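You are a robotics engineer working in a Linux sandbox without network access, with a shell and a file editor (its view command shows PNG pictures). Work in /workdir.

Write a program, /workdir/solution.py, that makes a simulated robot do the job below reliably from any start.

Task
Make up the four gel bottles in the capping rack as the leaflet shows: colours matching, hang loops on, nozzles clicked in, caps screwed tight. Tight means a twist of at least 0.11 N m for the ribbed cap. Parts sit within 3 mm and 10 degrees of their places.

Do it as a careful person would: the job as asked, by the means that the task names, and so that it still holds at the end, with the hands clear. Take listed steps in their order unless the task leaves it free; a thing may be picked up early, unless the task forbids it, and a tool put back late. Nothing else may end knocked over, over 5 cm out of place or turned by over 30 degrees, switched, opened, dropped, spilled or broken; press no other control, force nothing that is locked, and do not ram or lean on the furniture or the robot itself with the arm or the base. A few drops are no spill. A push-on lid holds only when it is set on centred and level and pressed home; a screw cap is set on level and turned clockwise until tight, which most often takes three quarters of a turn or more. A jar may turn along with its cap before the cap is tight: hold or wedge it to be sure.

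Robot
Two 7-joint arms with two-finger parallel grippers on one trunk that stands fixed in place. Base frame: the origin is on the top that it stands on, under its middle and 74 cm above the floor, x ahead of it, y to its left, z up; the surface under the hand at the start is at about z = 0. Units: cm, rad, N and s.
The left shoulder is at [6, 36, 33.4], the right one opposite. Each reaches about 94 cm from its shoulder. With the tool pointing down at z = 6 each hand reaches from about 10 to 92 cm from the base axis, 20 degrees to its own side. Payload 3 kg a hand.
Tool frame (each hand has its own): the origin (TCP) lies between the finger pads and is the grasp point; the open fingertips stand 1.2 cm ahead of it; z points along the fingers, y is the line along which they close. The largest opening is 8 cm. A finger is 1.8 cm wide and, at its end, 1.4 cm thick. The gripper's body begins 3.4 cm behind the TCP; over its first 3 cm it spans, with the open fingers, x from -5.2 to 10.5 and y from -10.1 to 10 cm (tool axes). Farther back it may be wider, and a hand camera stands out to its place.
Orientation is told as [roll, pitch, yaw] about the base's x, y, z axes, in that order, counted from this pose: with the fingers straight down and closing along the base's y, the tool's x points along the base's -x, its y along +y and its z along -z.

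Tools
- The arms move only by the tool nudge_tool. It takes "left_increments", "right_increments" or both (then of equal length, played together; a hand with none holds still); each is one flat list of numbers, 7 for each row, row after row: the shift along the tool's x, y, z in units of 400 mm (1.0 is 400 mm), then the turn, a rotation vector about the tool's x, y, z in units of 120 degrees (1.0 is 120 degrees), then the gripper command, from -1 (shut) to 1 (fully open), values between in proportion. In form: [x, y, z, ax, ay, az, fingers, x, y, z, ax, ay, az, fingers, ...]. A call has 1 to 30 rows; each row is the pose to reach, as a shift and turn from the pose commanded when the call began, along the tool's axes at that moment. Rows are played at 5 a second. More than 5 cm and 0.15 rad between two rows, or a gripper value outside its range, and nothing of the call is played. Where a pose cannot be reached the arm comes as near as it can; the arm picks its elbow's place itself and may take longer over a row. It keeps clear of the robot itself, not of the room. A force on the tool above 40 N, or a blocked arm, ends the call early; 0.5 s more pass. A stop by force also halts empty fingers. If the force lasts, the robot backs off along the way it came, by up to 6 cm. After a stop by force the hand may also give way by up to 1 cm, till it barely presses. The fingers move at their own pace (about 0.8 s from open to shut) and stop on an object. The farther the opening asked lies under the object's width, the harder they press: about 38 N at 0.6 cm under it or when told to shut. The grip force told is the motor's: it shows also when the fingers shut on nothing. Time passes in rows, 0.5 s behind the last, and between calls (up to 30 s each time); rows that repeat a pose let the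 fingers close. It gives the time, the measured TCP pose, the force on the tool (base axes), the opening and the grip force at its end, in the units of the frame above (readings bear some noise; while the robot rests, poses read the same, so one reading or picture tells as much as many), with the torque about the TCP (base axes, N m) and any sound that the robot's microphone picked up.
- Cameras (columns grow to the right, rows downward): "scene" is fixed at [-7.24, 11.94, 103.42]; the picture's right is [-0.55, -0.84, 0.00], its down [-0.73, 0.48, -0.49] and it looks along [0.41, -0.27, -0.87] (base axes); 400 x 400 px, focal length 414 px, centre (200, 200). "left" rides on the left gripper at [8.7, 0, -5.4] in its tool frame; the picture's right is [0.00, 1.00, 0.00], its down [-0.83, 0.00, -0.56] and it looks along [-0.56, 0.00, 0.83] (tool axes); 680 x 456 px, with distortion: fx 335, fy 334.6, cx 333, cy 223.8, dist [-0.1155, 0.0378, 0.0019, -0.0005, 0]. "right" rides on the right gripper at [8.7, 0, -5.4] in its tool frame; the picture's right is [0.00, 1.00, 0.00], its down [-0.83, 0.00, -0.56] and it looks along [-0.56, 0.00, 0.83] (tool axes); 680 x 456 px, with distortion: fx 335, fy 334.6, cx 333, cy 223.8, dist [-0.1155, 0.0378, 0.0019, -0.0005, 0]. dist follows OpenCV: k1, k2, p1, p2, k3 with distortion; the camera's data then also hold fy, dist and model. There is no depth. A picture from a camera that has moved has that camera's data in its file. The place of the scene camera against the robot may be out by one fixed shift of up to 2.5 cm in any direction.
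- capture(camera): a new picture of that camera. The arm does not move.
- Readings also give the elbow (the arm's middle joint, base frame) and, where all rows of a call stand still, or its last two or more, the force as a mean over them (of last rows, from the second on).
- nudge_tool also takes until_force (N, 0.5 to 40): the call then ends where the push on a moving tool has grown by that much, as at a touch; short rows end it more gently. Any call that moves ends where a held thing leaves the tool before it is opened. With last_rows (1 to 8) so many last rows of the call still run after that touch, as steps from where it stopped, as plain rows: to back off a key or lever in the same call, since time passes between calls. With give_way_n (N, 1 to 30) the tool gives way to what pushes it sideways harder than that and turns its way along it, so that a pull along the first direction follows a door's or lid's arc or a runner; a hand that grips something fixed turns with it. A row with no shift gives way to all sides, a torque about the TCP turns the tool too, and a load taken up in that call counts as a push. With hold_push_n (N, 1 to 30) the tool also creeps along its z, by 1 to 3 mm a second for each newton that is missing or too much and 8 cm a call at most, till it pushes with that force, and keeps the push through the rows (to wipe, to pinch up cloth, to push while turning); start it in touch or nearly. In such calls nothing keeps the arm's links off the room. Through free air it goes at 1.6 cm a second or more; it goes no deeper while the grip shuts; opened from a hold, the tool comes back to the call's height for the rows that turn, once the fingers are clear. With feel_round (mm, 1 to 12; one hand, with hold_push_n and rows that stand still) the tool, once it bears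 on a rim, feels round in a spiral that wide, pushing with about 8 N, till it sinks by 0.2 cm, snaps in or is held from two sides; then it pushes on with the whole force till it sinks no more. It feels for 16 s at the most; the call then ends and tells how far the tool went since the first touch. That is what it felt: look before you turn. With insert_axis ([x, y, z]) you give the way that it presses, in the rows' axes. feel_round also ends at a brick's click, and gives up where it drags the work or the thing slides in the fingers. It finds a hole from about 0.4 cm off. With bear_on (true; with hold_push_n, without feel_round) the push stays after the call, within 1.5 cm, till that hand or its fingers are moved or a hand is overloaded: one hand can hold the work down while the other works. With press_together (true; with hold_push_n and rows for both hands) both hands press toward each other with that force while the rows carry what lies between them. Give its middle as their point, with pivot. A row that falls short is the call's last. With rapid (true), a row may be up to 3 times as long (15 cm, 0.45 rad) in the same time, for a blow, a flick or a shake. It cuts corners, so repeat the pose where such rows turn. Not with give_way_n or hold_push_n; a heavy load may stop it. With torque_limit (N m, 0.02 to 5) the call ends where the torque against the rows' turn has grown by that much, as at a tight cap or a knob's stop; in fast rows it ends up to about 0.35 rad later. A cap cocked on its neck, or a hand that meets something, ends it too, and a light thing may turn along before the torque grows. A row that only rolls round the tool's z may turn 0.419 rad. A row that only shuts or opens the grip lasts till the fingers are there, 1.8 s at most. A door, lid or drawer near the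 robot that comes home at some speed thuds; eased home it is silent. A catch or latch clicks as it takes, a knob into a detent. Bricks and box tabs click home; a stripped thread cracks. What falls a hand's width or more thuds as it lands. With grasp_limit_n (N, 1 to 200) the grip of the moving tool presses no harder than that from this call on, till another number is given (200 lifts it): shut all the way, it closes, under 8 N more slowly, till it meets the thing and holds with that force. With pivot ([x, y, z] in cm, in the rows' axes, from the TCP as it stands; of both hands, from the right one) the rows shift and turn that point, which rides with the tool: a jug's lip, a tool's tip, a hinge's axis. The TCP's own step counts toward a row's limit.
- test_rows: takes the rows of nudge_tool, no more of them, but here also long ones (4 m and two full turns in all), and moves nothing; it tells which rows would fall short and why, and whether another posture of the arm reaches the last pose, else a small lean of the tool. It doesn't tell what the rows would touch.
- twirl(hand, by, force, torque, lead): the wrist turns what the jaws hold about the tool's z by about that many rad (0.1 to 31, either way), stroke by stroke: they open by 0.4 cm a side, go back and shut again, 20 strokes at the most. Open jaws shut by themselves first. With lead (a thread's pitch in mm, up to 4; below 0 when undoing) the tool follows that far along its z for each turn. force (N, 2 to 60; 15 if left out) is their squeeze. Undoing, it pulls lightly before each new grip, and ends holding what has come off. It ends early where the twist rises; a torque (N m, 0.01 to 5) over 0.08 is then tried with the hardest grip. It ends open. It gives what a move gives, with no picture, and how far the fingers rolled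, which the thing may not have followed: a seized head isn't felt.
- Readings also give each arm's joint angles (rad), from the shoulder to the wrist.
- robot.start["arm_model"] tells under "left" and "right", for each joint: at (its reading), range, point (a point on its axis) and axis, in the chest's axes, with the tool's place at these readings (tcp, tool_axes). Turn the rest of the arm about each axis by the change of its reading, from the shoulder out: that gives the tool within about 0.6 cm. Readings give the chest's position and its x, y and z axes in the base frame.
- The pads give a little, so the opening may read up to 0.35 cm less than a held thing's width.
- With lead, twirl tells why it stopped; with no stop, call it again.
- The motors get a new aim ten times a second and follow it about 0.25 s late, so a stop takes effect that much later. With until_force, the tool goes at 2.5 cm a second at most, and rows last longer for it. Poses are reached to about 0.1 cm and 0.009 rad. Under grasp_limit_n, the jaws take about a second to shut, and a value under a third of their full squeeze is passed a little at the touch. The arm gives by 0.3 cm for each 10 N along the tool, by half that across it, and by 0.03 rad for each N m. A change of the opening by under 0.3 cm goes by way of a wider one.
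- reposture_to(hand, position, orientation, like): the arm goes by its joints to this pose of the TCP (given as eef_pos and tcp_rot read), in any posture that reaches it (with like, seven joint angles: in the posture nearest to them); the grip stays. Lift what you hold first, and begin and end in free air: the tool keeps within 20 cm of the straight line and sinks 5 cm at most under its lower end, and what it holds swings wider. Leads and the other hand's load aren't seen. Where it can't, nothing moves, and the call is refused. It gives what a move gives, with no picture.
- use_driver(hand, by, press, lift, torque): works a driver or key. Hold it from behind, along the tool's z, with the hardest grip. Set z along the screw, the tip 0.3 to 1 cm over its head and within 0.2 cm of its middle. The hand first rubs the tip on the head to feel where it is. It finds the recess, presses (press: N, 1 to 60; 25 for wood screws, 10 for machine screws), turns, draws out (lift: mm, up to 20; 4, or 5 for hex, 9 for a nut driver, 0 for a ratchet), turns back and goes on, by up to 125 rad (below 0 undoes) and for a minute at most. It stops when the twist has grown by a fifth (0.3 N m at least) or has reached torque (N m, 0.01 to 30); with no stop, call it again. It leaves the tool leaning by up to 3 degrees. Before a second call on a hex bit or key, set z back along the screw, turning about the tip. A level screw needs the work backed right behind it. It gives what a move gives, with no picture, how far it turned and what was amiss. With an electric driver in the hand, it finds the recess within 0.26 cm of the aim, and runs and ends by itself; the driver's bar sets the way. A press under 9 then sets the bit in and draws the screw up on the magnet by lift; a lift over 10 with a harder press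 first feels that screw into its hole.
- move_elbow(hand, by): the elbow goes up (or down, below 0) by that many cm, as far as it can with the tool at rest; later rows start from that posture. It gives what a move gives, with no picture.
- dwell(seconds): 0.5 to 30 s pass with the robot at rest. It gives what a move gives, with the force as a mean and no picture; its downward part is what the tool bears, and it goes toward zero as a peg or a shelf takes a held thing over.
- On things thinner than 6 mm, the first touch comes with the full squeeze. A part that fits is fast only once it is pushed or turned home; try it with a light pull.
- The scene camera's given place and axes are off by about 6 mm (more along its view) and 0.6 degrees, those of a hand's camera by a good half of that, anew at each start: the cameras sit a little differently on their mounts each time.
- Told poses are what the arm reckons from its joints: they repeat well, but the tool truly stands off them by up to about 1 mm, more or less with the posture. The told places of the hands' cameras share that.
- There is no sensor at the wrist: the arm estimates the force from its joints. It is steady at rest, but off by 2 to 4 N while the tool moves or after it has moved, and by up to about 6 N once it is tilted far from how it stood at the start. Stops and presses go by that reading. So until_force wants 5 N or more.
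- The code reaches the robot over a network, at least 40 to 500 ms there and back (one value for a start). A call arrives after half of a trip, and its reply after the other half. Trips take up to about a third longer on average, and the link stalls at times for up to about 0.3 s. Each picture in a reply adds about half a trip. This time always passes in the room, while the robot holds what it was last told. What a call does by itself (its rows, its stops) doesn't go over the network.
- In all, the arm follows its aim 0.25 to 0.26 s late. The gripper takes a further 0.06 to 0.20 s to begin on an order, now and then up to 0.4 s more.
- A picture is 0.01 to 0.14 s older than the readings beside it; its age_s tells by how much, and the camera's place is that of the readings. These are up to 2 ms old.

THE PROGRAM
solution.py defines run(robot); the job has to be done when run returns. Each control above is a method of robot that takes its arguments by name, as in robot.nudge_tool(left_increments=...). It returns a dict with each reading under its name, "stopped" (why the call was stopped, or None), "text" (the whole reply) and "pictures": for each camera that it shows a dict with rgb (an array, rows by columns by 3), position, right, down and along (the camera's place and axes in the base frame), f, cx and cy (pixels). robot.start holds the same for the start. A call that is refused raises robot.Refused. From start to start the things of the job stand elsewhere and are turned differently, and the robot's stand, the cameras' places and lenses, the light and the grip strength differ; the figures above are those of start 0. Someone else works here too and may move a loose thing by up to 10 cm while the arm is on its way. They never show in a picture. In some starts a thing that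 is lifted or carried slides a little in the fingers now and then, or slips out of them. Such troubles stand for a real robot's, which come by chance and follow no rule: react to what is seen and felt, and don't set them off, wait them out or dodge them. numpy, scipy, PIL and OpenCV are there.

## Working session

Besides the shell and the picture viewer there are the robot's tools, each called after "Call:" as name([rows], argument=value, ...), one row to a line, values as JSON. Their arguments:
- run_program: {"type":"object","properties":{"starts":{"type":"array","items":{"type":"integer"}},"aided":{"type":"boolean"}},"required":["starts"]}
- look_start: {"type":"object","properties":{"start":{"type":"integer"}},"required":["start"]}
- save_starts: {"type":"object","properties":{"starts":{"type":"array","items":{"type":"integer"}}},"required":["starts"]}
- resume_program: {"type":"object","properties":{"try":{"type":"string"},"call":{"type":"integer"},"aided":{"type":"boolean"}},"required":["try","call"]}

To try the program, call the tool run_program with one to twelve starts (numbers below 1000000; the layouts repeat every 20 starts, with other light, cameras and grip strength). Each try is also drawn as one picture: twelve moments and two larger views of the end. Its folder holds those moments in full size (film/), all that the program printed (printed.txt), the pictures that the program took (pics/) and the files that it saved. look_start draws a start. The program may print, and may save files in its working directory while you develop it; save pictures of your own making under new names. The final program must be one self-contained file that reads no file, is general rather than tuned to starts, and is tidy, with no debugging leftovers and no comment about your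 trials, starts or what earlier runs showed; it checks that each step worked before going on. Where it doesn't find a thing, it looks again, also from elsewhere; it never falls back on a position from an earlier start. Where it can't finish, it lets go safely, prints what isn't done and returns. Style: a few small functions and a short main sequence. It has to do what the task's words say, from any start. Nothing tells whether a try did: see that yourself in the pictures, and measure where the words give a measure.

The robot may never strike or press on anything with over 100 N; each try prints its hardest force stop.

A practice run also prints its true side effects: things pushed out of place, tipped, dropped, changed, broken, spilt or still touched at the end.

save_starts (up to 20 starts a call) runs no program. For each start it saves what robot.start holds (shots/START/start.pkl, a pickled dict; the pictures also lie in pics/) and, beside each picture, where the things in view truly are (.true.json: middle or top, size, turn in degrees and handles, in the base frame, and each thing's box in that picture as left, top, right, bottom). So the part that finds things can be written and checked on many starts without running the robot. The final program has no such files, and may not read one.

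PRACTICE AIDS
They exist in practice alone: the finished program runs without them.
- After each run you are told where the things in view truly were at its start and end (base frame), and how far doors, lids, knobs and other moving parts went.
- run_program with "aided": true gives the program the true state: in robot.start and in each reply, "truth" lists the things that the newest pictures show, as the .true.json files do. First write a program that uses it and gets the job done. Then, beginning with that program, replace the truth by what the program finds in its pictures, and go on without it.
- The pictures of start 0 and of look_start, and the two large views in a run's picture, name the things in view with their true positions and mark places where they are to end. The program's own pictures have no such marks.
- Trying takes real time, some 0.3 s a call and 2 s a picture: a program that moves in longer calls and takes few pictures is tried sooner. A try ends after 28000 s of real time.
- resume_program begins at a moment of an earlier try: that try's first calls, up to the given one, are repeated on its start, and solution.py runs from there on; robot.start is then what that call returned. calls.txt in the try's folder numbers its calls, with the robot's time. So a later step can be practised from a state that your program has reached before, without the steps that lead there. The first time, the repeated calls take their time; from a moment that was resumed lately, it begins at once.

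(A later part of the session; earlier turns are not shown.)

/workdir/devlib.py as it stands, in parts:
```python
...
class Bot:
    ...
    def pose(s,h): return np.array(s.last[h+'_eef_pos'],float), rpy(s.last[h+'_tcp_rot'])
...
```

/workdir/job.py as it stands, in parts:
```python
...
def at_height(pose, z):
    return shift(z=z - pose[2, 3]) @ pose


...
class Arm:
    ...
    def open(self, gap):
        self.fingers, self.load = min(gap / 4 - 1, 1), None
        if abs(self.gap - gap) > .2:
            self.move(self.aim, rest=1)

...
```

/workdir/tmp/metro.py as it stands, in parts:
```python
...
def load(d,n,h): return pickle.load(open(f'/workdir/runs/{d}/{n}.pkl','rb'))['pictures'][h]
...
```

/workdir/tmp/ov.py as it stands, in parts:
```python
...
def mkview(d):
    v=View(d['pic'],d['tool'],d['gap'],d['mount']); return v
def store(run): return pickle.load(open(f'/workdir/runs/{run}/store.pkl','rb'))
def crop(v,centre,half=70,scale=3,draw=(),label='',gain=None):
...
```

View /workdir/tmp/a.png

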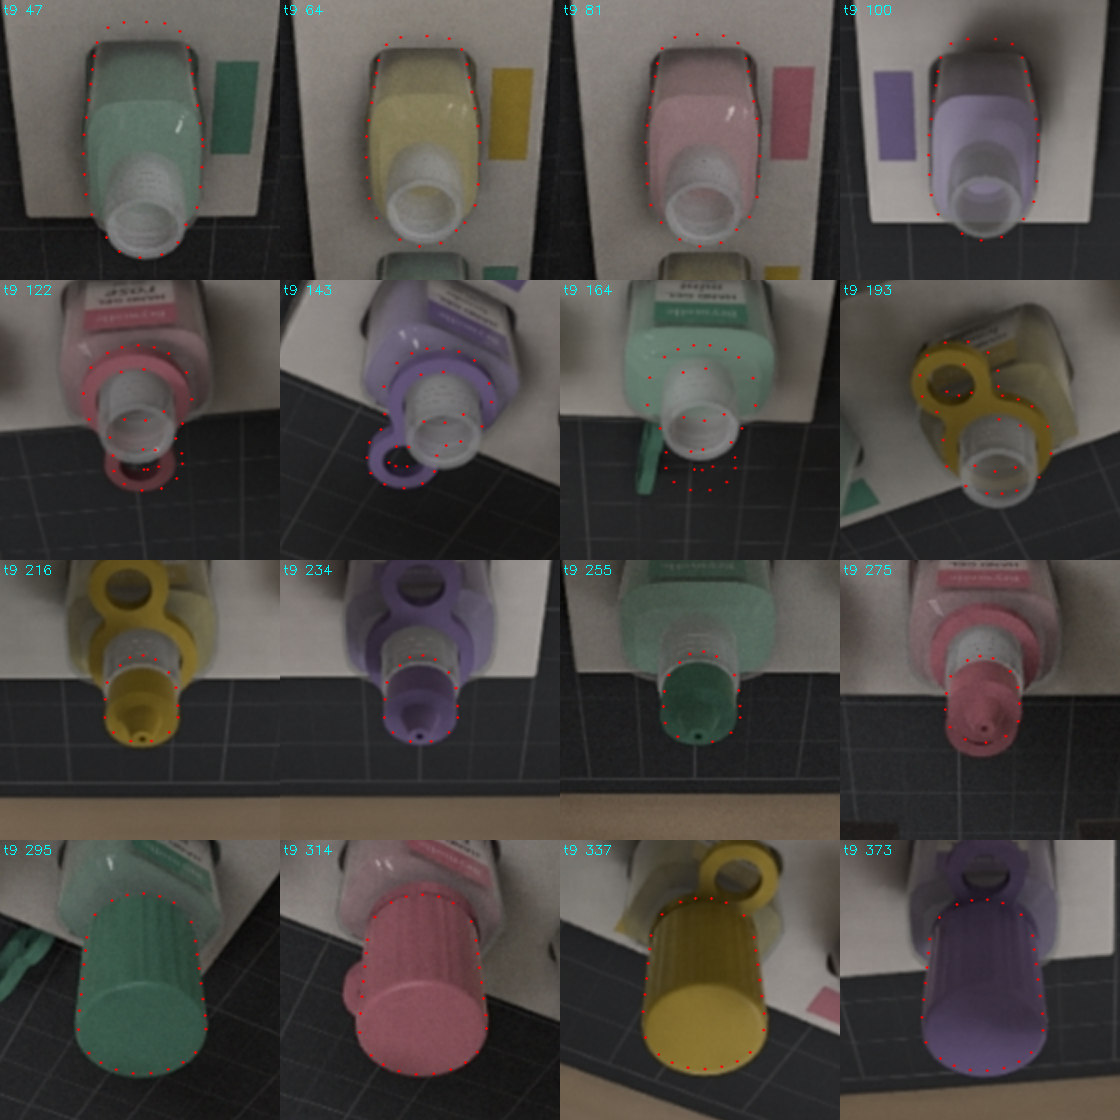

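```bash
cd /workdir; ls runs | head -50 | tr '\n' ' '; ls runs/00[1-4]*/pics | head -30; ls pics | head; cat start0/pics/000_scene.true.json 2>/dev/null | head -c 1200
```

```text
002_start1 003_start0 004_start0 005_start13 006_start15 007_start0 008_start0 009_start0 010_start0 011_start0 012_start0 013_start0 014_start0 014_start1 014_start2 014_start3 014_start4 014_start5 014_start6 014_start7 014_start8 014_start9 015_start10 015_start11 015_start12 015_start13 015_start14 015_start15 015_start16 015_start17 015_start18 015_start19 016_start11 016_start18 017_start0 018_start0 018_start6 019_start0 019_start6 020_start14 020_start3 020_start4 020_start6 020_start8 020_start9 021_start4 021_start8 022_start15 022_start35 023_start3 runs/002_start1/pics:
000_left.json
000_left.png
000_right.json
000_right.png
000_scene.json
000_scene.png

runs/003_start0/pics:
000_left.json
000_left.png
000_right.json
000_right.png
000_scene.json
000_scene.png
003_right.json
003_right.png
006_right.json
006_right.png
008_right.json
008_right.png
010_right.json
010_right.png
014_left.json
014_left.png
016_left.json
016_left.png
019_left.json
019_left.png
021_left.json
```

```bash
cd /workdir; python3 - <<'E'
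import json,glob,numpy as np
for f in sorted(glob.glob('runs/00[3-9]*/pics/*_[lr]*.json')+glob.glob('runs/01[0-3]*/pics/*_[lr]*.json')):
    d=json.load(open(f))
    if 'along' in d and d['along'][0]>.35: print(f,np.round(d['position'],0),np.round(d['along'],2))
E
```

```text
runs/003_start0/pics/000_left.json [47.  8. 38.] [ 0.56  0.   -0.83]
runs/003_start0/pics/000_right.json [ 45. -43.  41.] [ 0.56 -0.   -0.83]
runs/003_start0/pics/003_right.json [ 46. -21.  30.] [ 0.87 -0.   -0.5 ]
runs/003_start0/pics/006_right.json [ 46. -12.  30.] [ 0.87 -0.   -0.5 ]
runs/003_start0/pics/008_right.json [ 42. -21.  22.] [ 0.87 -0.   -0.5 ]
runs/003_start0/pics/010_right.json [ 42. -10.  22.] [ 0.87 -0.   -0.5 ]
runs/003_start0/pics/014_left.json [46.  8. 30.] [ 0.87  0.   -0.5 ]
runs/003_start0/pics/016_left.json [46. -3. 30.] [ 0.87  0.   -0.5 ]
runs/003_start0/pics/019_left.json [42.  6. 22.] [ 0.87  0.   -0.5 ]
runs/003_start0/pics/021_left.json [42. -3. 22.] [ 0.87  0.   -0.5 ]
runs/003_start0/pics/034_right.json [ 24. -30.  13.] [ 0.57 -0.   -0.82]
runs/004_start0/pics/000_left.json [47.  8. 38.] [ 0.56  0.   -0.83]
runs/004_start0/pics/000_right.json [ 45. -43.  41.] [ 0.56 -0.   -0.83]
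runs/004_start0/pics/003_right.json [51. -2. 26.] [ 0.84 -0.   -0.54]
runs/004_start0/pics/006_right.json [ 51. -12.  26.] [ 0.84 -0.   -0.54]
runs/004_start0/pics/008_right.json [ 51. -21.  26.] [ 0.84 -0.   -0.54]
runs/004_start0/pics/010_right.json [ 46. -21.  18.] [ 0.78  0.   -0.62]
runs/004_start0/pics/013_right.json [46. -8. 18.] [ 0.78 -0.   -0.62]
runs/004_start0/pics/016_right.json [ 33. -12.  14.] [ 0.56  0.   -0.83]
runs/004_start0/pics/018_right.json [ 30. -12.  13.] [ 0.81  0.   -0.58]
runs/004_start0/pics/023_right.json [ 29. -34.  14.] [ 0.56  0.   -0.83]
runs/004_start0/pics/034_left.json [33.  4. 17.] [ 0.62  0.37 -0.7 ]
runs/004_start0/pics/039_left.json [36. 16. 17.] [ 0.36 -0.62 -0.7 ]
runs/005_start13/pics/000_left.json [44.  9. 39.] [ 0.56 -0.   -0.83]
runs/005_start13/pics/000_right.json [ 40. -46.  33.] [ 0.56 -0.   -0.83]
runs/006_start15/pics/000_left.json [46. 39. 33.] [ 0.56  0.   -0.83]
runs/006_start15/pics/000_right.json [48. -5. 36.] [ 0.56  0.   -0.83]
runs/007_start0/pics/000_left.json [47.  8. 38.] [ 0.56  0.   -0.83]
runs/007_start0/pics/000_right.json [ 45. -43.  41.] [ 0.56 -0.   -0.83]
runs/007_start0/pics/003_right.json [18. -7. 21.] [ 0.56 -0.   -0.83]
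runs/007_start0/pics/018_right.json [22. -7. 16.] [ 0.56  0.   -0.83]
runs/007_start0/pics/020_right.json [23. -0. 17.] [ 0.43 -0.36 -0.83]
runs/007_start0/pics/022_right.json [ 23. -13.  17.] [ 0.43  0.36 -0.82]
runs/007_start0/pics/026_right.json [ 34. -12.  13.] [ 0.56 -0.   -0.83]
runs/007_start0/pics/032_right.json [ 30. -34.  14.] [ 0.56  0.   -0.83]
runs/007_start0/pics/041_right.json [41. -3. 15.] [ 0.56  0.   -0.83]
runs/007_start0/pics/043_right.json [37. -3. 11.] [ 0.84 -0.   -0.54]
runs/007_start0/pics/048_left.json [17. -7. 23.] [ 0.56 -0.   -0.83]
runs/007_start0/pics/060_left.json [21. -7. 16.] [ 0.56  0.   -0.83]
runs/007_start0/pics/064_left.json [35.  5. 19.] [ 0.48  0.29 -0.83]
runs/007_start0/pics/071_left.json [35. 18. 15.] [ 0.43 -0.72 -0.54]
runs/008_start0/pics/000_left.json [47.  8. 38.] [ 0.56  0.   -0.83]
runs/008_start0/pics/000_right.json [ 45. -43.  41.] [ 0.56 -0.   -0.83]
runs/008_start0/pics/004_right.json [11. 21. 21.] [ 0.56  0.06 -0.83]
runs/008_start0/pics/006_right.json [11. 21. 11.] [ 0.56  0.06 -0.83]
runs/008_start0/pics/009_right.json [11. 21. 21.] [ 0.56  0.07 -0.83]
runs/008_start0/pics/025_right.json [22. -3. 19.] [ 0.56  0.   -0.83]
runs/008_start0/pics/027_right.json [ 28. -34.  15.] [ 0.56  0.   -0.83]
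runs/008_start0/pics/033_right.json [ 28. -34.   8.] [ 0.57  0.   -0.82]
runs/008_start0/pics/036_right.json [ 28. -34.  19.] [ 0.56  0.01 -0.83]
runs/008_start0/pics/039_right.json [22. -3. 19.] [ 0.56  0.   -0.83]
runs/008_start0/pics/044_right.json [22. -3. 15.] [ 0.56  0.01 -0.83]
runs/008_start0/pics/047_right.json [22. -3. 13.] [ 0.56  0.01 -0.83]
runs/008_start0/pics/050_right.json [22. -3. 19.] [ 0.56  0.01 -0.83]
runs/009_start0/pics/051_right.json [22. -3. 19.] [ 0.57  0.01 -0.82]
runs/009_start0/pics/056_right.json [39. 15. 15.] [ 0.49  0.28 -0.83]
runs/009_start0/pics/059_right.json [39. 15.  8.] [ 0.49  0.28 -0.83]
runs/009_start0/pics/063_right.json [39. 15. 20.] [ 0.49  0.28 -0.83]
runs/009_start0/pics/065_right.json [22. -3. 20.] [ 0.56 -0.   -0.83]
runs/009_start0/pics/070_right.json [22. -3. 16.] [ 0.57  0.   -0.82]
runs/009_start0/pics/072_right.json [22. -3. 15.] [ 0.57  0.   -0.82]
runs/009_start0/pics/080_right.json [22. -3. 15.] [ 0.57  0.   -0.82]
runs/009_start0/pics/084_right.json [22. -3. 19.] [ 0.57  0.   -0.82]
runs/010_start0/pics/109_right.json [23. -8. 15.] [ 0.48  0.29 -0.83]
runs/010_start0/pics/110_right.json [23. -8. 15.] [ 0.48  0.29 -0.83]
runs/010_start0/pics/113_right.json [24. -9. 15.] [ 0.44  0.34 -0.83]
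runs/010_start0/pics/114_right.json [24. -9. 15.] [ 0.44  0.34 -0.83]
runs/010_start0/pics/117_right.json [22. -6. 15.] [ 0.52  0.2  -0.83]
runs/010_start0/pics/118_right.json [22. -6. 15.] [ 0.52  0.2  -0.83]
runs/011_start0/pics/111_right.json [24. -9. 15.] [ 0.41  0.38 -0.83]
runs/011_start0/pics/130_right.json [ 25. -10.  15.] [ 0.35  0.44 -0.83]
runs/011_start0/pics/133_right.json [24. -9. 15.] [ 0.4   0.39 -0.83]
runs/011_start0/pics/136_right.json [24. -9. 15.] [ 0.45  0.34 -0.83]
runs/011_start0/pics/140_right.json [23. -8. 15.] [ 0.48  0.29 -0.83]
runs/011_start0/pics/143_right.json [23. -7. 15.] [ 0.51  0.23 -0.83]
runs/011_start0/pics/146_right.json [22. -6. 15.] [ 0.54  0.16 -0.82]
runs/011_start0/pics/150_right.json [22. -5. 15.] [ 0.56  0.1  -0.82]
runs/011_start0/pics/153_right.json [22. -4. 15.] [ 0.56  0.04 -0.82]
runs/011_start0/pics/156_right.json [22. -3. 15.] [ 0.56 -0.03 -0.82]
runs/011_start0/pics/159_right.json [22. -2. 15.] [ 0.56 -0.1  -0.82]
runs/011_start0/pics/163_right.json [22. -1. 15.] [ 0.54 -0.17 -0.82]
runs/011_start0/pics/166_right.json [22.  0. 15.] [ 0.52 -0.23 -0.82]
runs/011_start0/pics/169_right.json [23.  1. 15.] [ 0.49 -0.29 -0.82]
runs/012_start0/pics/074_right.json [22. -3. 19.] [ 0.56 -0.   -0.83]
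runs/012_start0/pics/107_right.json [22. -4. 15.] [ 0.56  0.   -0.83]
runs/012_start0/pics/122_right.json [22. -4. 15.] [ 0.56 -0.   -0.83]
runs/013_start0/pics/041_right.json [22. -3. 19.] [ 0.56  0.   -0.83]
runs/013_start0/pics/108_right.json [22. -4. 14.] [ 0.57  0.   -0.82]
runs/013_start0/pics/115_right.json [22. -3. 14.] [ 0.56  0.   -0.83]
runs/013_start0/pics/122_right.json [21. -3. 14.] [ 0.57 -0.   -0.82]
runs/013_start0/pics/124_right.json [21. -3. 17.] [ 0.56 -0.   -0.83]
```

```bash
cd /workdir; python3 - <<'E'
import cv2,numpy as np
ims=[cv2.imread(f'runs/004_start0/pics/{n}_right.png') for n in ('003','008','013','010')]
cv2.imwrite('tmp/a.png',np.vstack([np.hstack(ims[:2]),np.hstack(ims[2:])]))
E
```

```text
(no output)
```

View /workdir/tmp/a.png

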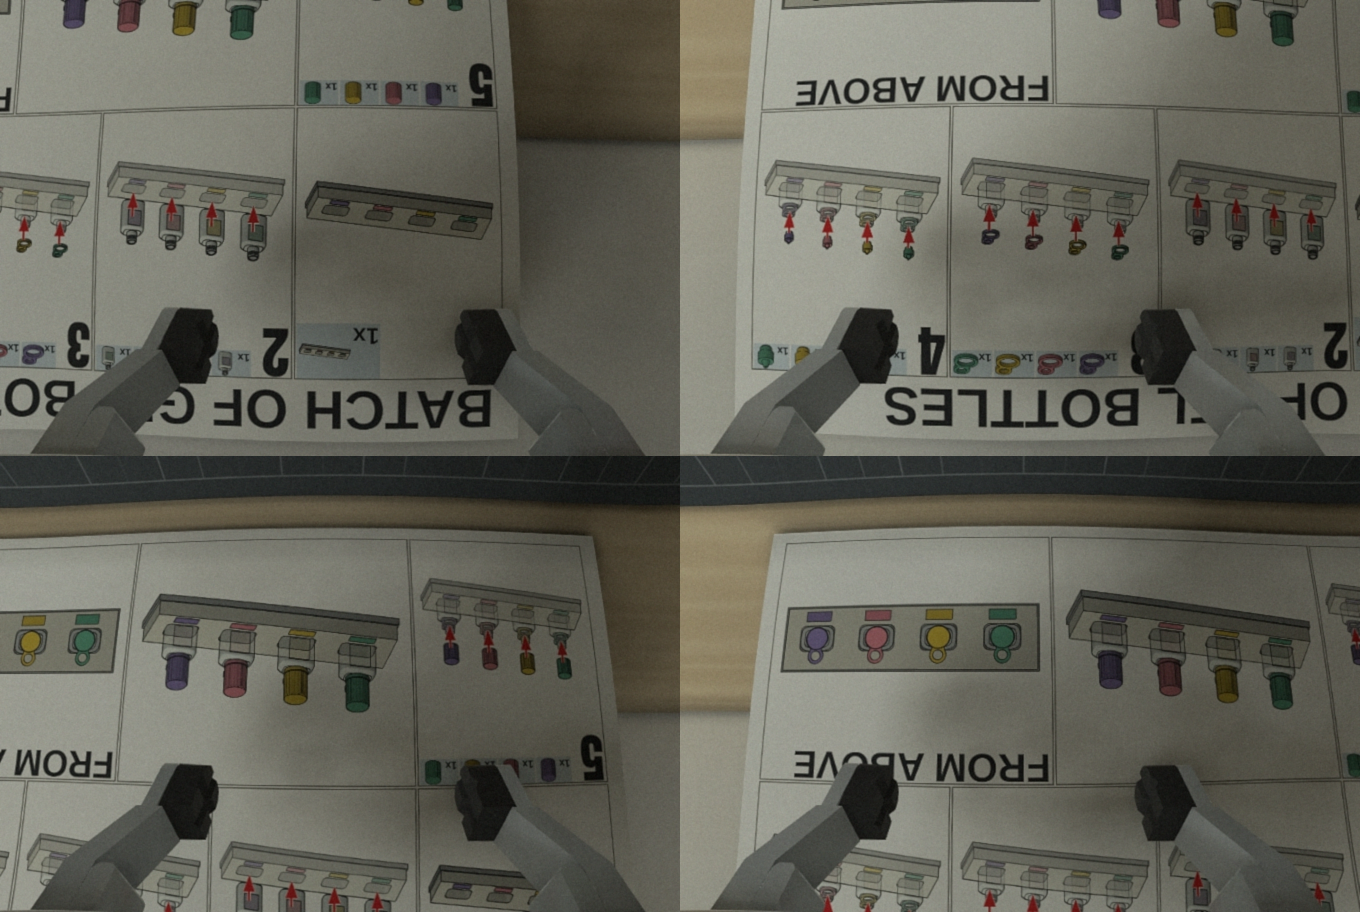

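```bash
cd /workdir/tmp; cat > tb.py <<'E'
from th import *
ims=[]
im=cv2.imread('/workdir/runs/004_start0/pics/008_right.png')[150:270,470:680]; im=cv2.resize(cv2.rotate(im,cv2.ROTATE_180),None,fx=4,fy=4,interpolation=cv2.INTER_CUBIC); cv2.imwrite('b.png',np.clip(im*1.7,0,255))
for run in ['023_start9','023_start3']:
  for name,n,d in store(run):
    if name=='check' and d['kind'] in('nozzle','cap'):
        v=mkview(d['view']); pose=at_height(d['pose'],4.8)
        t=min([t for t in d['view']['truth'] if 'bottle' in t['name']],key=lambda t:norm(np.array(t['centre'])-pose[:3,3]))
        ims.append(crop(v,pose[:3,3],50,2,[],f'yaw {t["yaw"]} camdx {(v.camera-pose)[0,3]:.0f}',gain=1.4))
g=np.vstack([np.hstack(ims[:8]),np.hstack(ims[8:16])]); b=cv2.imread('b.png'); pad=np.zeros((b.shape[0],g.shape[1],3),np.uint8); pad[:,:b.shape[1]]=b
cv2.imwrite('a.png',np.vstack([g,pad]))
E
python3 tb.py
```

```text
[ WARN:0@0.208] global loadsave.cpp:1063 imwrite_ Unsupported depth image for selected encoder is fallbacked to CV_8U.
```

View /workdir/tmp/a.png

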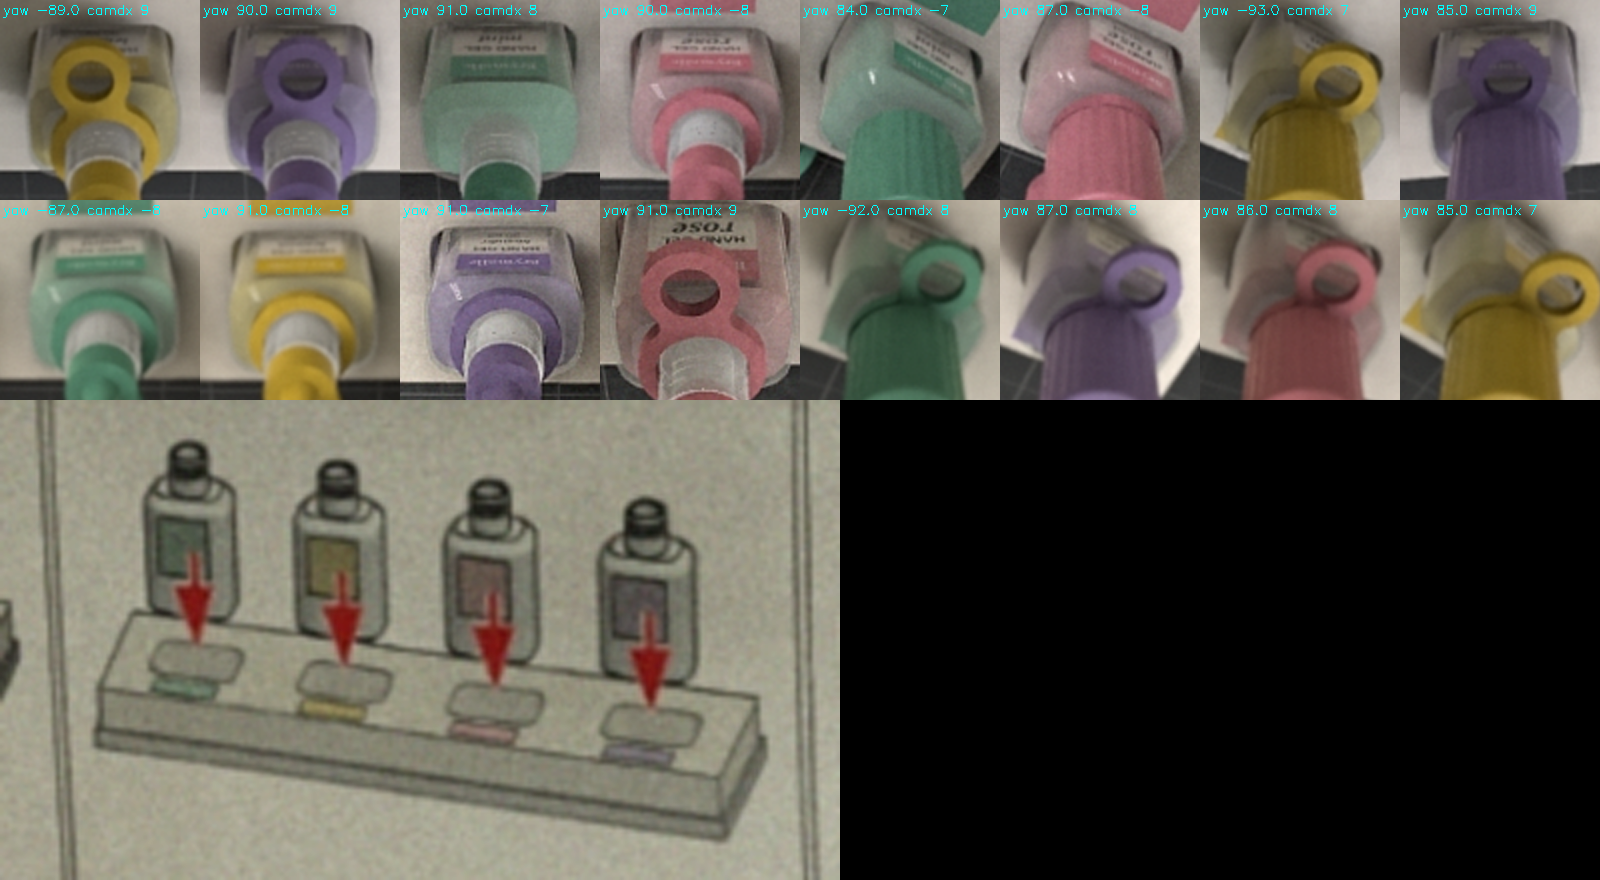

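```bash
cd /workdir; for r in 3 4 8 9; do grep -B3 "try_home.*nozzle" runs/023_start$r/log.txt | grep -v "capture\|^--" | sed 's/STOP stopped in row \([0-9]*\) (.... *hand): the force on the tool changed[^[]*/STOP \1 /; s/rot\[[^]]*\]//; s/nudge_ //; s/{.*}//; s/fit_held.*pose/held/; s/yaw.*|//; s/yaw.*//' | cut -c1-130; done | head -40; grep -n "purple cap" runs/023_start4/log.txt | cut -c1-100
```

```text
held [30.39 13.36  8.96]  true dropper nozzle [30.4, 13.3, 10.0] 
  #209 t310.4 l [30.4, 13.35, 9.86]  F[0.7, 0.9, 0.3] gap 1.36  STOP 11 
  #210 t313.1 l [30.41, 13.31, 9.56]  F[0.3, -0.3, 0.8] gap 1.36  STOP 9 ['heard: snap']
try_home (0.1s): green nozzle True at [30.37 13.38  7.65]  true dropper nozzle [30.4, 13.3, 8.6] 
held [30.4   6.79  8.97]  true dropper nozzle [30.4, 6.8, 10.0] 
  #227 t335.9 l [30.39, 6.7, 9.7]  F[2.0, -0.1, -0.9] gap 1.36  STOP 12 ['heard: snap']
try_home (0.1s): yellow nozzle True at [30.37  6.78  7.61]  true dropper nozzle [30.4, 6.7, 8.8] 
held [30.39 -6.39  8.99]  true dropper nozzle [30.3, -6.4, 10.0] 
  #246 t366.2 r [30.43, -6.44, 9.91]  F[0.4, 0.5, 0.1] gap 1.36  STOP stopped in row 11 (right hand): the force on the tool change
  #247 t368.8 r [30.51, -6.45, 9.63]  F[-0.7, 0.2, 1.5] gap 1.36  STOP stopped in row 9 (right hand): the force on the tool change
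try_home (0.1s): purple nozzle True at [30.42 -6.43  7.66]  true dropper nozzle [30.4, -6.4, 8.6] 
held [30.48  0.12  9.01]  true dropper nozzle [30.3, 0.1, 10.1] 
  #264 t393.0 r [30.5, 0.19, 9.94]  F[-1.0, -0.3, 1.1] gap 1.36  STOP stopped in row 11 (right hand): the force on the tool change
  #265 t395.4 r [30.52, 0.19, 9.65]  F[-1.3, 0.0, 2.0] gap 1.36  STOP stopped in row 8 (right hand): the force on the tool changed
try_home (0.1s): pink nozzle True at [30.48  0.16  7.6 ]  true dropper nozzle [30.4, 0.2, 8.6] 
held [30.46 -3.22  9.02]  true dropper nozzle [30.3, -3.2, 10.0] 
  #342 t434.2 r [30.54, -3.26, 9.85]  F[0.1, -0.6, -0.2] gap 1.36  STOP stopped in row 11 (right hand): the force on the tool chan
  #343 t436.7 r [30.51, -3.22, 9.57]  F[-0.3, -1.0, 1.9] gap 1.36  STOP stopped in row 10 (right hand): the force on the tool chan
try_home (0.1s): yellow nozzle True at [30.42 -3.26  7.59]  true dropper nozzle [30.4, -3.2, 8.6] 
held [30.42 -9.84  9.  ]  true dropper nozzle [30.4, -9.8, 10.0] 
  #360 t455.0 r [30.43, -9.84, 9.74]  F[0.2, -0.1, -0.6] gap 1.36  STOP stopped in row 12 (right hand): the force on the tool chan
  #361 t457.2 r [30.47, -9.85, 9.46]  F[-1.4, -1.2, 1.1] gap 1.36  STOP stopped in row 8 (right hand): the force on the tool chang
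try_home (0.1s): pink nozzle True at [30.41 -9.85  7.64]  true dropper nozzle [30.4, -9.8, 8.6] 
held [30.45  3.33  8.95]  true dropper nozzle [30.3, 3.4, 10.0] 
  #378 t479.8 r [30.43, 3.3, 9.83]  F[0.3, -0.3, 0.7] gap 1.36  STOP stopped in row 11 (right hand): the force on the tool changed
  #379 t482.4 r [30.48, 3.36, 9.53]  F[-1.5, 0.1, 2.5] gap 1.36  STOP stopped in row 10 (right hand): the force on the tool change
try_home (0.1s): green nozzle True at [30.42  3.31  7.59]  true dropper nozzle [30.4, 3.4, 8.6] 
held [ 30.41 -16.48   9.  ]  true dropper nozzle [30.4, -16.4, 10.0] 
  #396 t504.1 r [30.46, -16.53, 10.04]  F[0.3, -1.0, 1.1] gap 1.36  STOP stopped in row 9 (right hand): the force on the tool chan
  #397 t506.8 r [30.48, -16.49, 9.61]  F[0.5, -0.5, 0.5] gap 1.36  STOP stopped in row 10 (right hand): the force on the tool chan
try_home (0.1s): purple nozzle True at [ 30.4  -16.51   7.64]  true dropper nozzle [30.5, -16.4, 8.6] 
held [ 30.37 -16.63   8.96]  true dropper nozzle [30.4, -16.5, 9.9] 
  #251 t402.0 l [30.47, -16.61, 9.86]  F[1.2, -0.3, 0.7] gap 1.36  STOP 11 
  #252 t405.1 l [30.46, -16.6, 9.53]  F[1.6, 0.8, 0.1] gap 1.36  STOP 11 ['heard: snap']
try_home (0.1s): purple nozzle True at [ 30.41 -16.58   7.6 ]  true dropper nozzle [30.5, -16.6, 8.6] 
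held [30.43 -3.36  8.99]  true dropper nozzle [30.5, -3.3, 10.0] 
  #271 t441.3 r [30.42, -3.33, 9.82]  F[1.6, 0.5, -0.5] gap 1.36  STOP stopped in row 11 (right hand): the force on the tool chang
  #272 t444.2 r [30.46, -3.36, 9.56]  F[1.1, -0.3, 0.0] gap 1.36  STOP stopped in row 10 (right hand): the force on the tool chang
try_home (0.1s): yellow nozzle True at [30.39 -3.41  7.61]  true dropper nozzle [30.5, -3.3, 8.6] 
held [ 30.37 -10.04   9.  ]  true dropper nozzle [30.4, -10.0, 9.9] 
43:spot (0.0s): purple cap [ 24.54 -34.18   0.6 ] yaw 0.0 zz 1.000
604:choose (0.8s): === purple cap left cost 5.2 lean 17 homing True tilt -0.30
611:sight (0.2s): purple cap True
614:The purple cap needs another try: the fingers did not close on the purple cap
644:choose (0.4s): === purple cap left cost 6.2 lean -17 homing True tilt 0.30
651:sight (0.2s): purple cap True
664:try_home (0.1s): purple cap False at [ 30.42 -16.51   7.61] yaw 15.1 zz 1.000 | true ribbed cap 
670:try_home (0.1s): purple cap True at [ 30.28 -16.51   7.61] yaw 15.1 zz 1.000 | true ribbed cap [
```

```bash
cd /workdir; grep -h "try_home.*cap" runs/023_start*/log.txt | sed 's/try_home ([0-9.]*s): //; s/yaw.*|//; s/yaw.*//' | cut -c1-130; grep -h "twirl" runs/023_start*/log.txt | sed 's/rot\[[^]]*\]//; s/{.*}//' | cut -c1-150 | head -8;  grep -A14 "choose.*purple cap" runs/023_start4/log.txt | head -22| sed 's/rot\[[^]]*\]//; s/nudge_ //'  | cut -c1-170
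```

```text
green cap True at [30.38 13.4   7.56]  true ribbed cap [30.4, 13.3, 9.0] 
purple cap True at [30.41 -6.48  7.63]  true ribbed cap [30.4, -6.5, 9.0] 
pink cap True at [30.37  0.16  7.56]  true ribbed cap [30.4, 0.1, 8.9] 
yellow cap True at [30.39  6.79  7.52]  true ribbed cap [30.4, 6.7, 8.9] 
pink cap True at [30.39 -9.84  7.59]  true ribbed cap [30.4, -9.8, 9.0] 
green cap True at [30.41  3.34  7.57]  true ribbed cap [30.4, 3.3, 8.9] 
yellow cap True at [30.42 -3.25  7.57]  true ribbed cap [30.4, -3.3, 8.9] 
purple cap False at [ 30.42 -16.51   7.61]  true ribbed cap [30.5, -16.6, 9.6] 
purple cap True at [ 30.28 -16.51   7.61]  true ribbed cap [30.4, -16.5, 9.0] 
green cap True at [30.46  3.25  7.61]  true ribbed cap [30.5, 3.3, 8.9] 
purple cap True at [ 30.43 -16.58   7.53]  true ribbed cap [30.5, -16.5, 9.0] 
yellow cap False at [30.62 -3.37  7.61]  true ribbed cap [30.7, -3.4, 10.4] 
yellow cap False at [30.48 -3.37  7.61]  true ribbed cap [30.5, -3.4, 9.6] 
yellow cap False at [30.76 -3.37  7.61]  true ribbed cap [30.8, -3.4, 10.4] 
yellow cap False at [30.62 -3.51  7.61]  true ribbed cap [30.7, -3.5, 10.4] 
yellow cap False at [30.63 -3.23  7.61]  true ribbed cap [30.6, -3.2, 9.6] 
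yellow cap True at [30.34 -3.37  7.61]  true ribbed cap [30.4, -3.3, 9.0] 
pink cap True at [ 30.35 -10.     7.58]  true ribbed cap [30.4, -9.9, 9.0] 
green cap True at [30.39  3.35  7.59]  true ribbed cap [30.5, 3.3, 8.9] 
pink cap True at [30.38 -9.85  7.61]  true ribbed cap [30.4, -9.9, 8.9] 
yellow cap True at [30.39 -3.33  7.53]  true ribbed cap [30.5, -3.3, 9.0] 
purple cap False at [ 30.34 -16.72   7.56]  true ribbed cap [30.4, -16.6, 9.5] 
purple cap False at [ 30.2  -16.72   7.56]  true ribbed cap [30.3, -16.7, 9.6] 
purple cap False at [ 30.48 -16.73   7.56]  true ribbed cap [30.6, -16.7, 10.4] 
purple cap False at [ 30.34 -16.86   7.56]  true ribbed cap [30.5, -16.8, 10.4] 
purple cap True at [ 30.34 -16.58   7.56]  true ribbed cap [30.4, -16.5, 9.0] 
  #286 t488.3 twirl l [30.36, 13.39, 9.37]  F[0.6, -0.4, -0.8] gap 3.64  STOP the twist at the wrist rose to the torque asked for 
  #303 t575.2 twirl l [30.36, -6.42, 9.51]  F[1.5, 0.7, -1.2] gap 3.6  STOP the twist at the wrist rose to the torque asked for 
  #320 t659.7 twirl l [30.32, 0.1, 9.41]  F[-0.8, 0.7, -0.8] gap 3.6  STOP the twist at the wrist rose to the torque asked for 
  #337 t753.0 twirl l [30.41, 6.74, 9.43]  F[1.2, 0.8, -1.1] gap 3.71  STOP the twist at the wrist rose to the torque asked for 
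  #416 t577.8 twirl r [30.47, -9.87, 9.5]  F[0.7, 0.5, -0.6] gap 3.74  STOP the twist at the wrist rose to the torque asked for 
  #436 t664.4 twirl l [30.39, 3.34, 9.53]  F[-1.1, 1.7, -1.7] gap 3.74  STOP the twist at the wrist rose to the torque asked for 
  #465 t759.4 twirl l [30.39, -3.28, 9.61]  F[-0.3, 1.1, -1.7] gap 3.74  STOP the twist at the wrist rose to the torque asked for 
  #489 t844.7 twirl l [30.38, -16.43, 9.74]  F[-0.5, 0.5, -0.2] gap 3.64  STOP the twist at the wrist rose to the torque asked for 
choose (0.8s): === purple cap left cost 5.2 lean 17 homing True tilt -0.30
  #440 t672.0 repost l [31.24, -34.18, 12.57]  F[-0.7, 0.1, -0.8] gap 3.46   
  #441 capture left
refine (0.0s): cap [ 24.51 -34.17   0.6 ] yaw -0.0 zz 1.000 share 0.86 | true ribbed cap [24.5, -34.2, 2.1] yaw 124.0 [2.4, 2.4, 2.9]
  #442 t673.5 l [24.5, -34.11, 12.0]  F[-0.3, -0.1, -0.6] gap 3.46   
  #443 t674.7 l [24.5, -34.15, 5.79]  F[-1.2, 0.5, -0.6] gap 3.46   
  #444 capture left
sight (0.2s): purple cap True
  #445 t675.9 l [24.48, -34.18, 5.44]  F[-1.2, 1.1, -0.1] gap 3.46 {'until_force': 8}  
  #446 t677.3 l [24.49, -34.17, 5.43]  F[-1.0, 1.3, -0.2] gap 0.0 {'grasp_limit_n': 24}  
The purple cap needs another try: the fingers did not close on the purple cap
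  #447 t678.7 l [24.49, -34.17, 5.42]  F[-0.7, 1.3, -0.2] gap 3.5   
  #448 t680.3 l [24.53, -34.1, 16.29]  F[-0.8, 0.5, -1.2] gap 3.5   
choose (0.7s): === yellow cap left cost 5.5 lean 9 homing True tilt -0.15
  #449 t682.5 repost l [34.53, -36.86, 12.56]  F[0.0, 1.0, -0.6] gap 3.5   
--
choose (0.4s): === purple cap left cost 6.2 lean -17 homing True tilt 0.30
  #469 t765.6 repost l [24.34, -34.13, 12.51]  F[-0.4, 1.0, -0.1] gap 3.5   
  #470 capture left
refine (0.0s): cap [ 24.44 -34.22   0.6 ] yaw 0.0 zz 1.000 share 0.66 | true ribbed cap [24.5, -34.2, 2.1] yaw 124.0 [2.4, 2.4, 2.9]
  #471 t766.6 l [24.42, -34.17, 12.02]  F[-0.8, 0.6, -0.5] gap 3.5   
  #472 t767.8 l [24.46, -34.15, 5.86]  F[0.2, 0.6, 0.1] gap 3.5   
```

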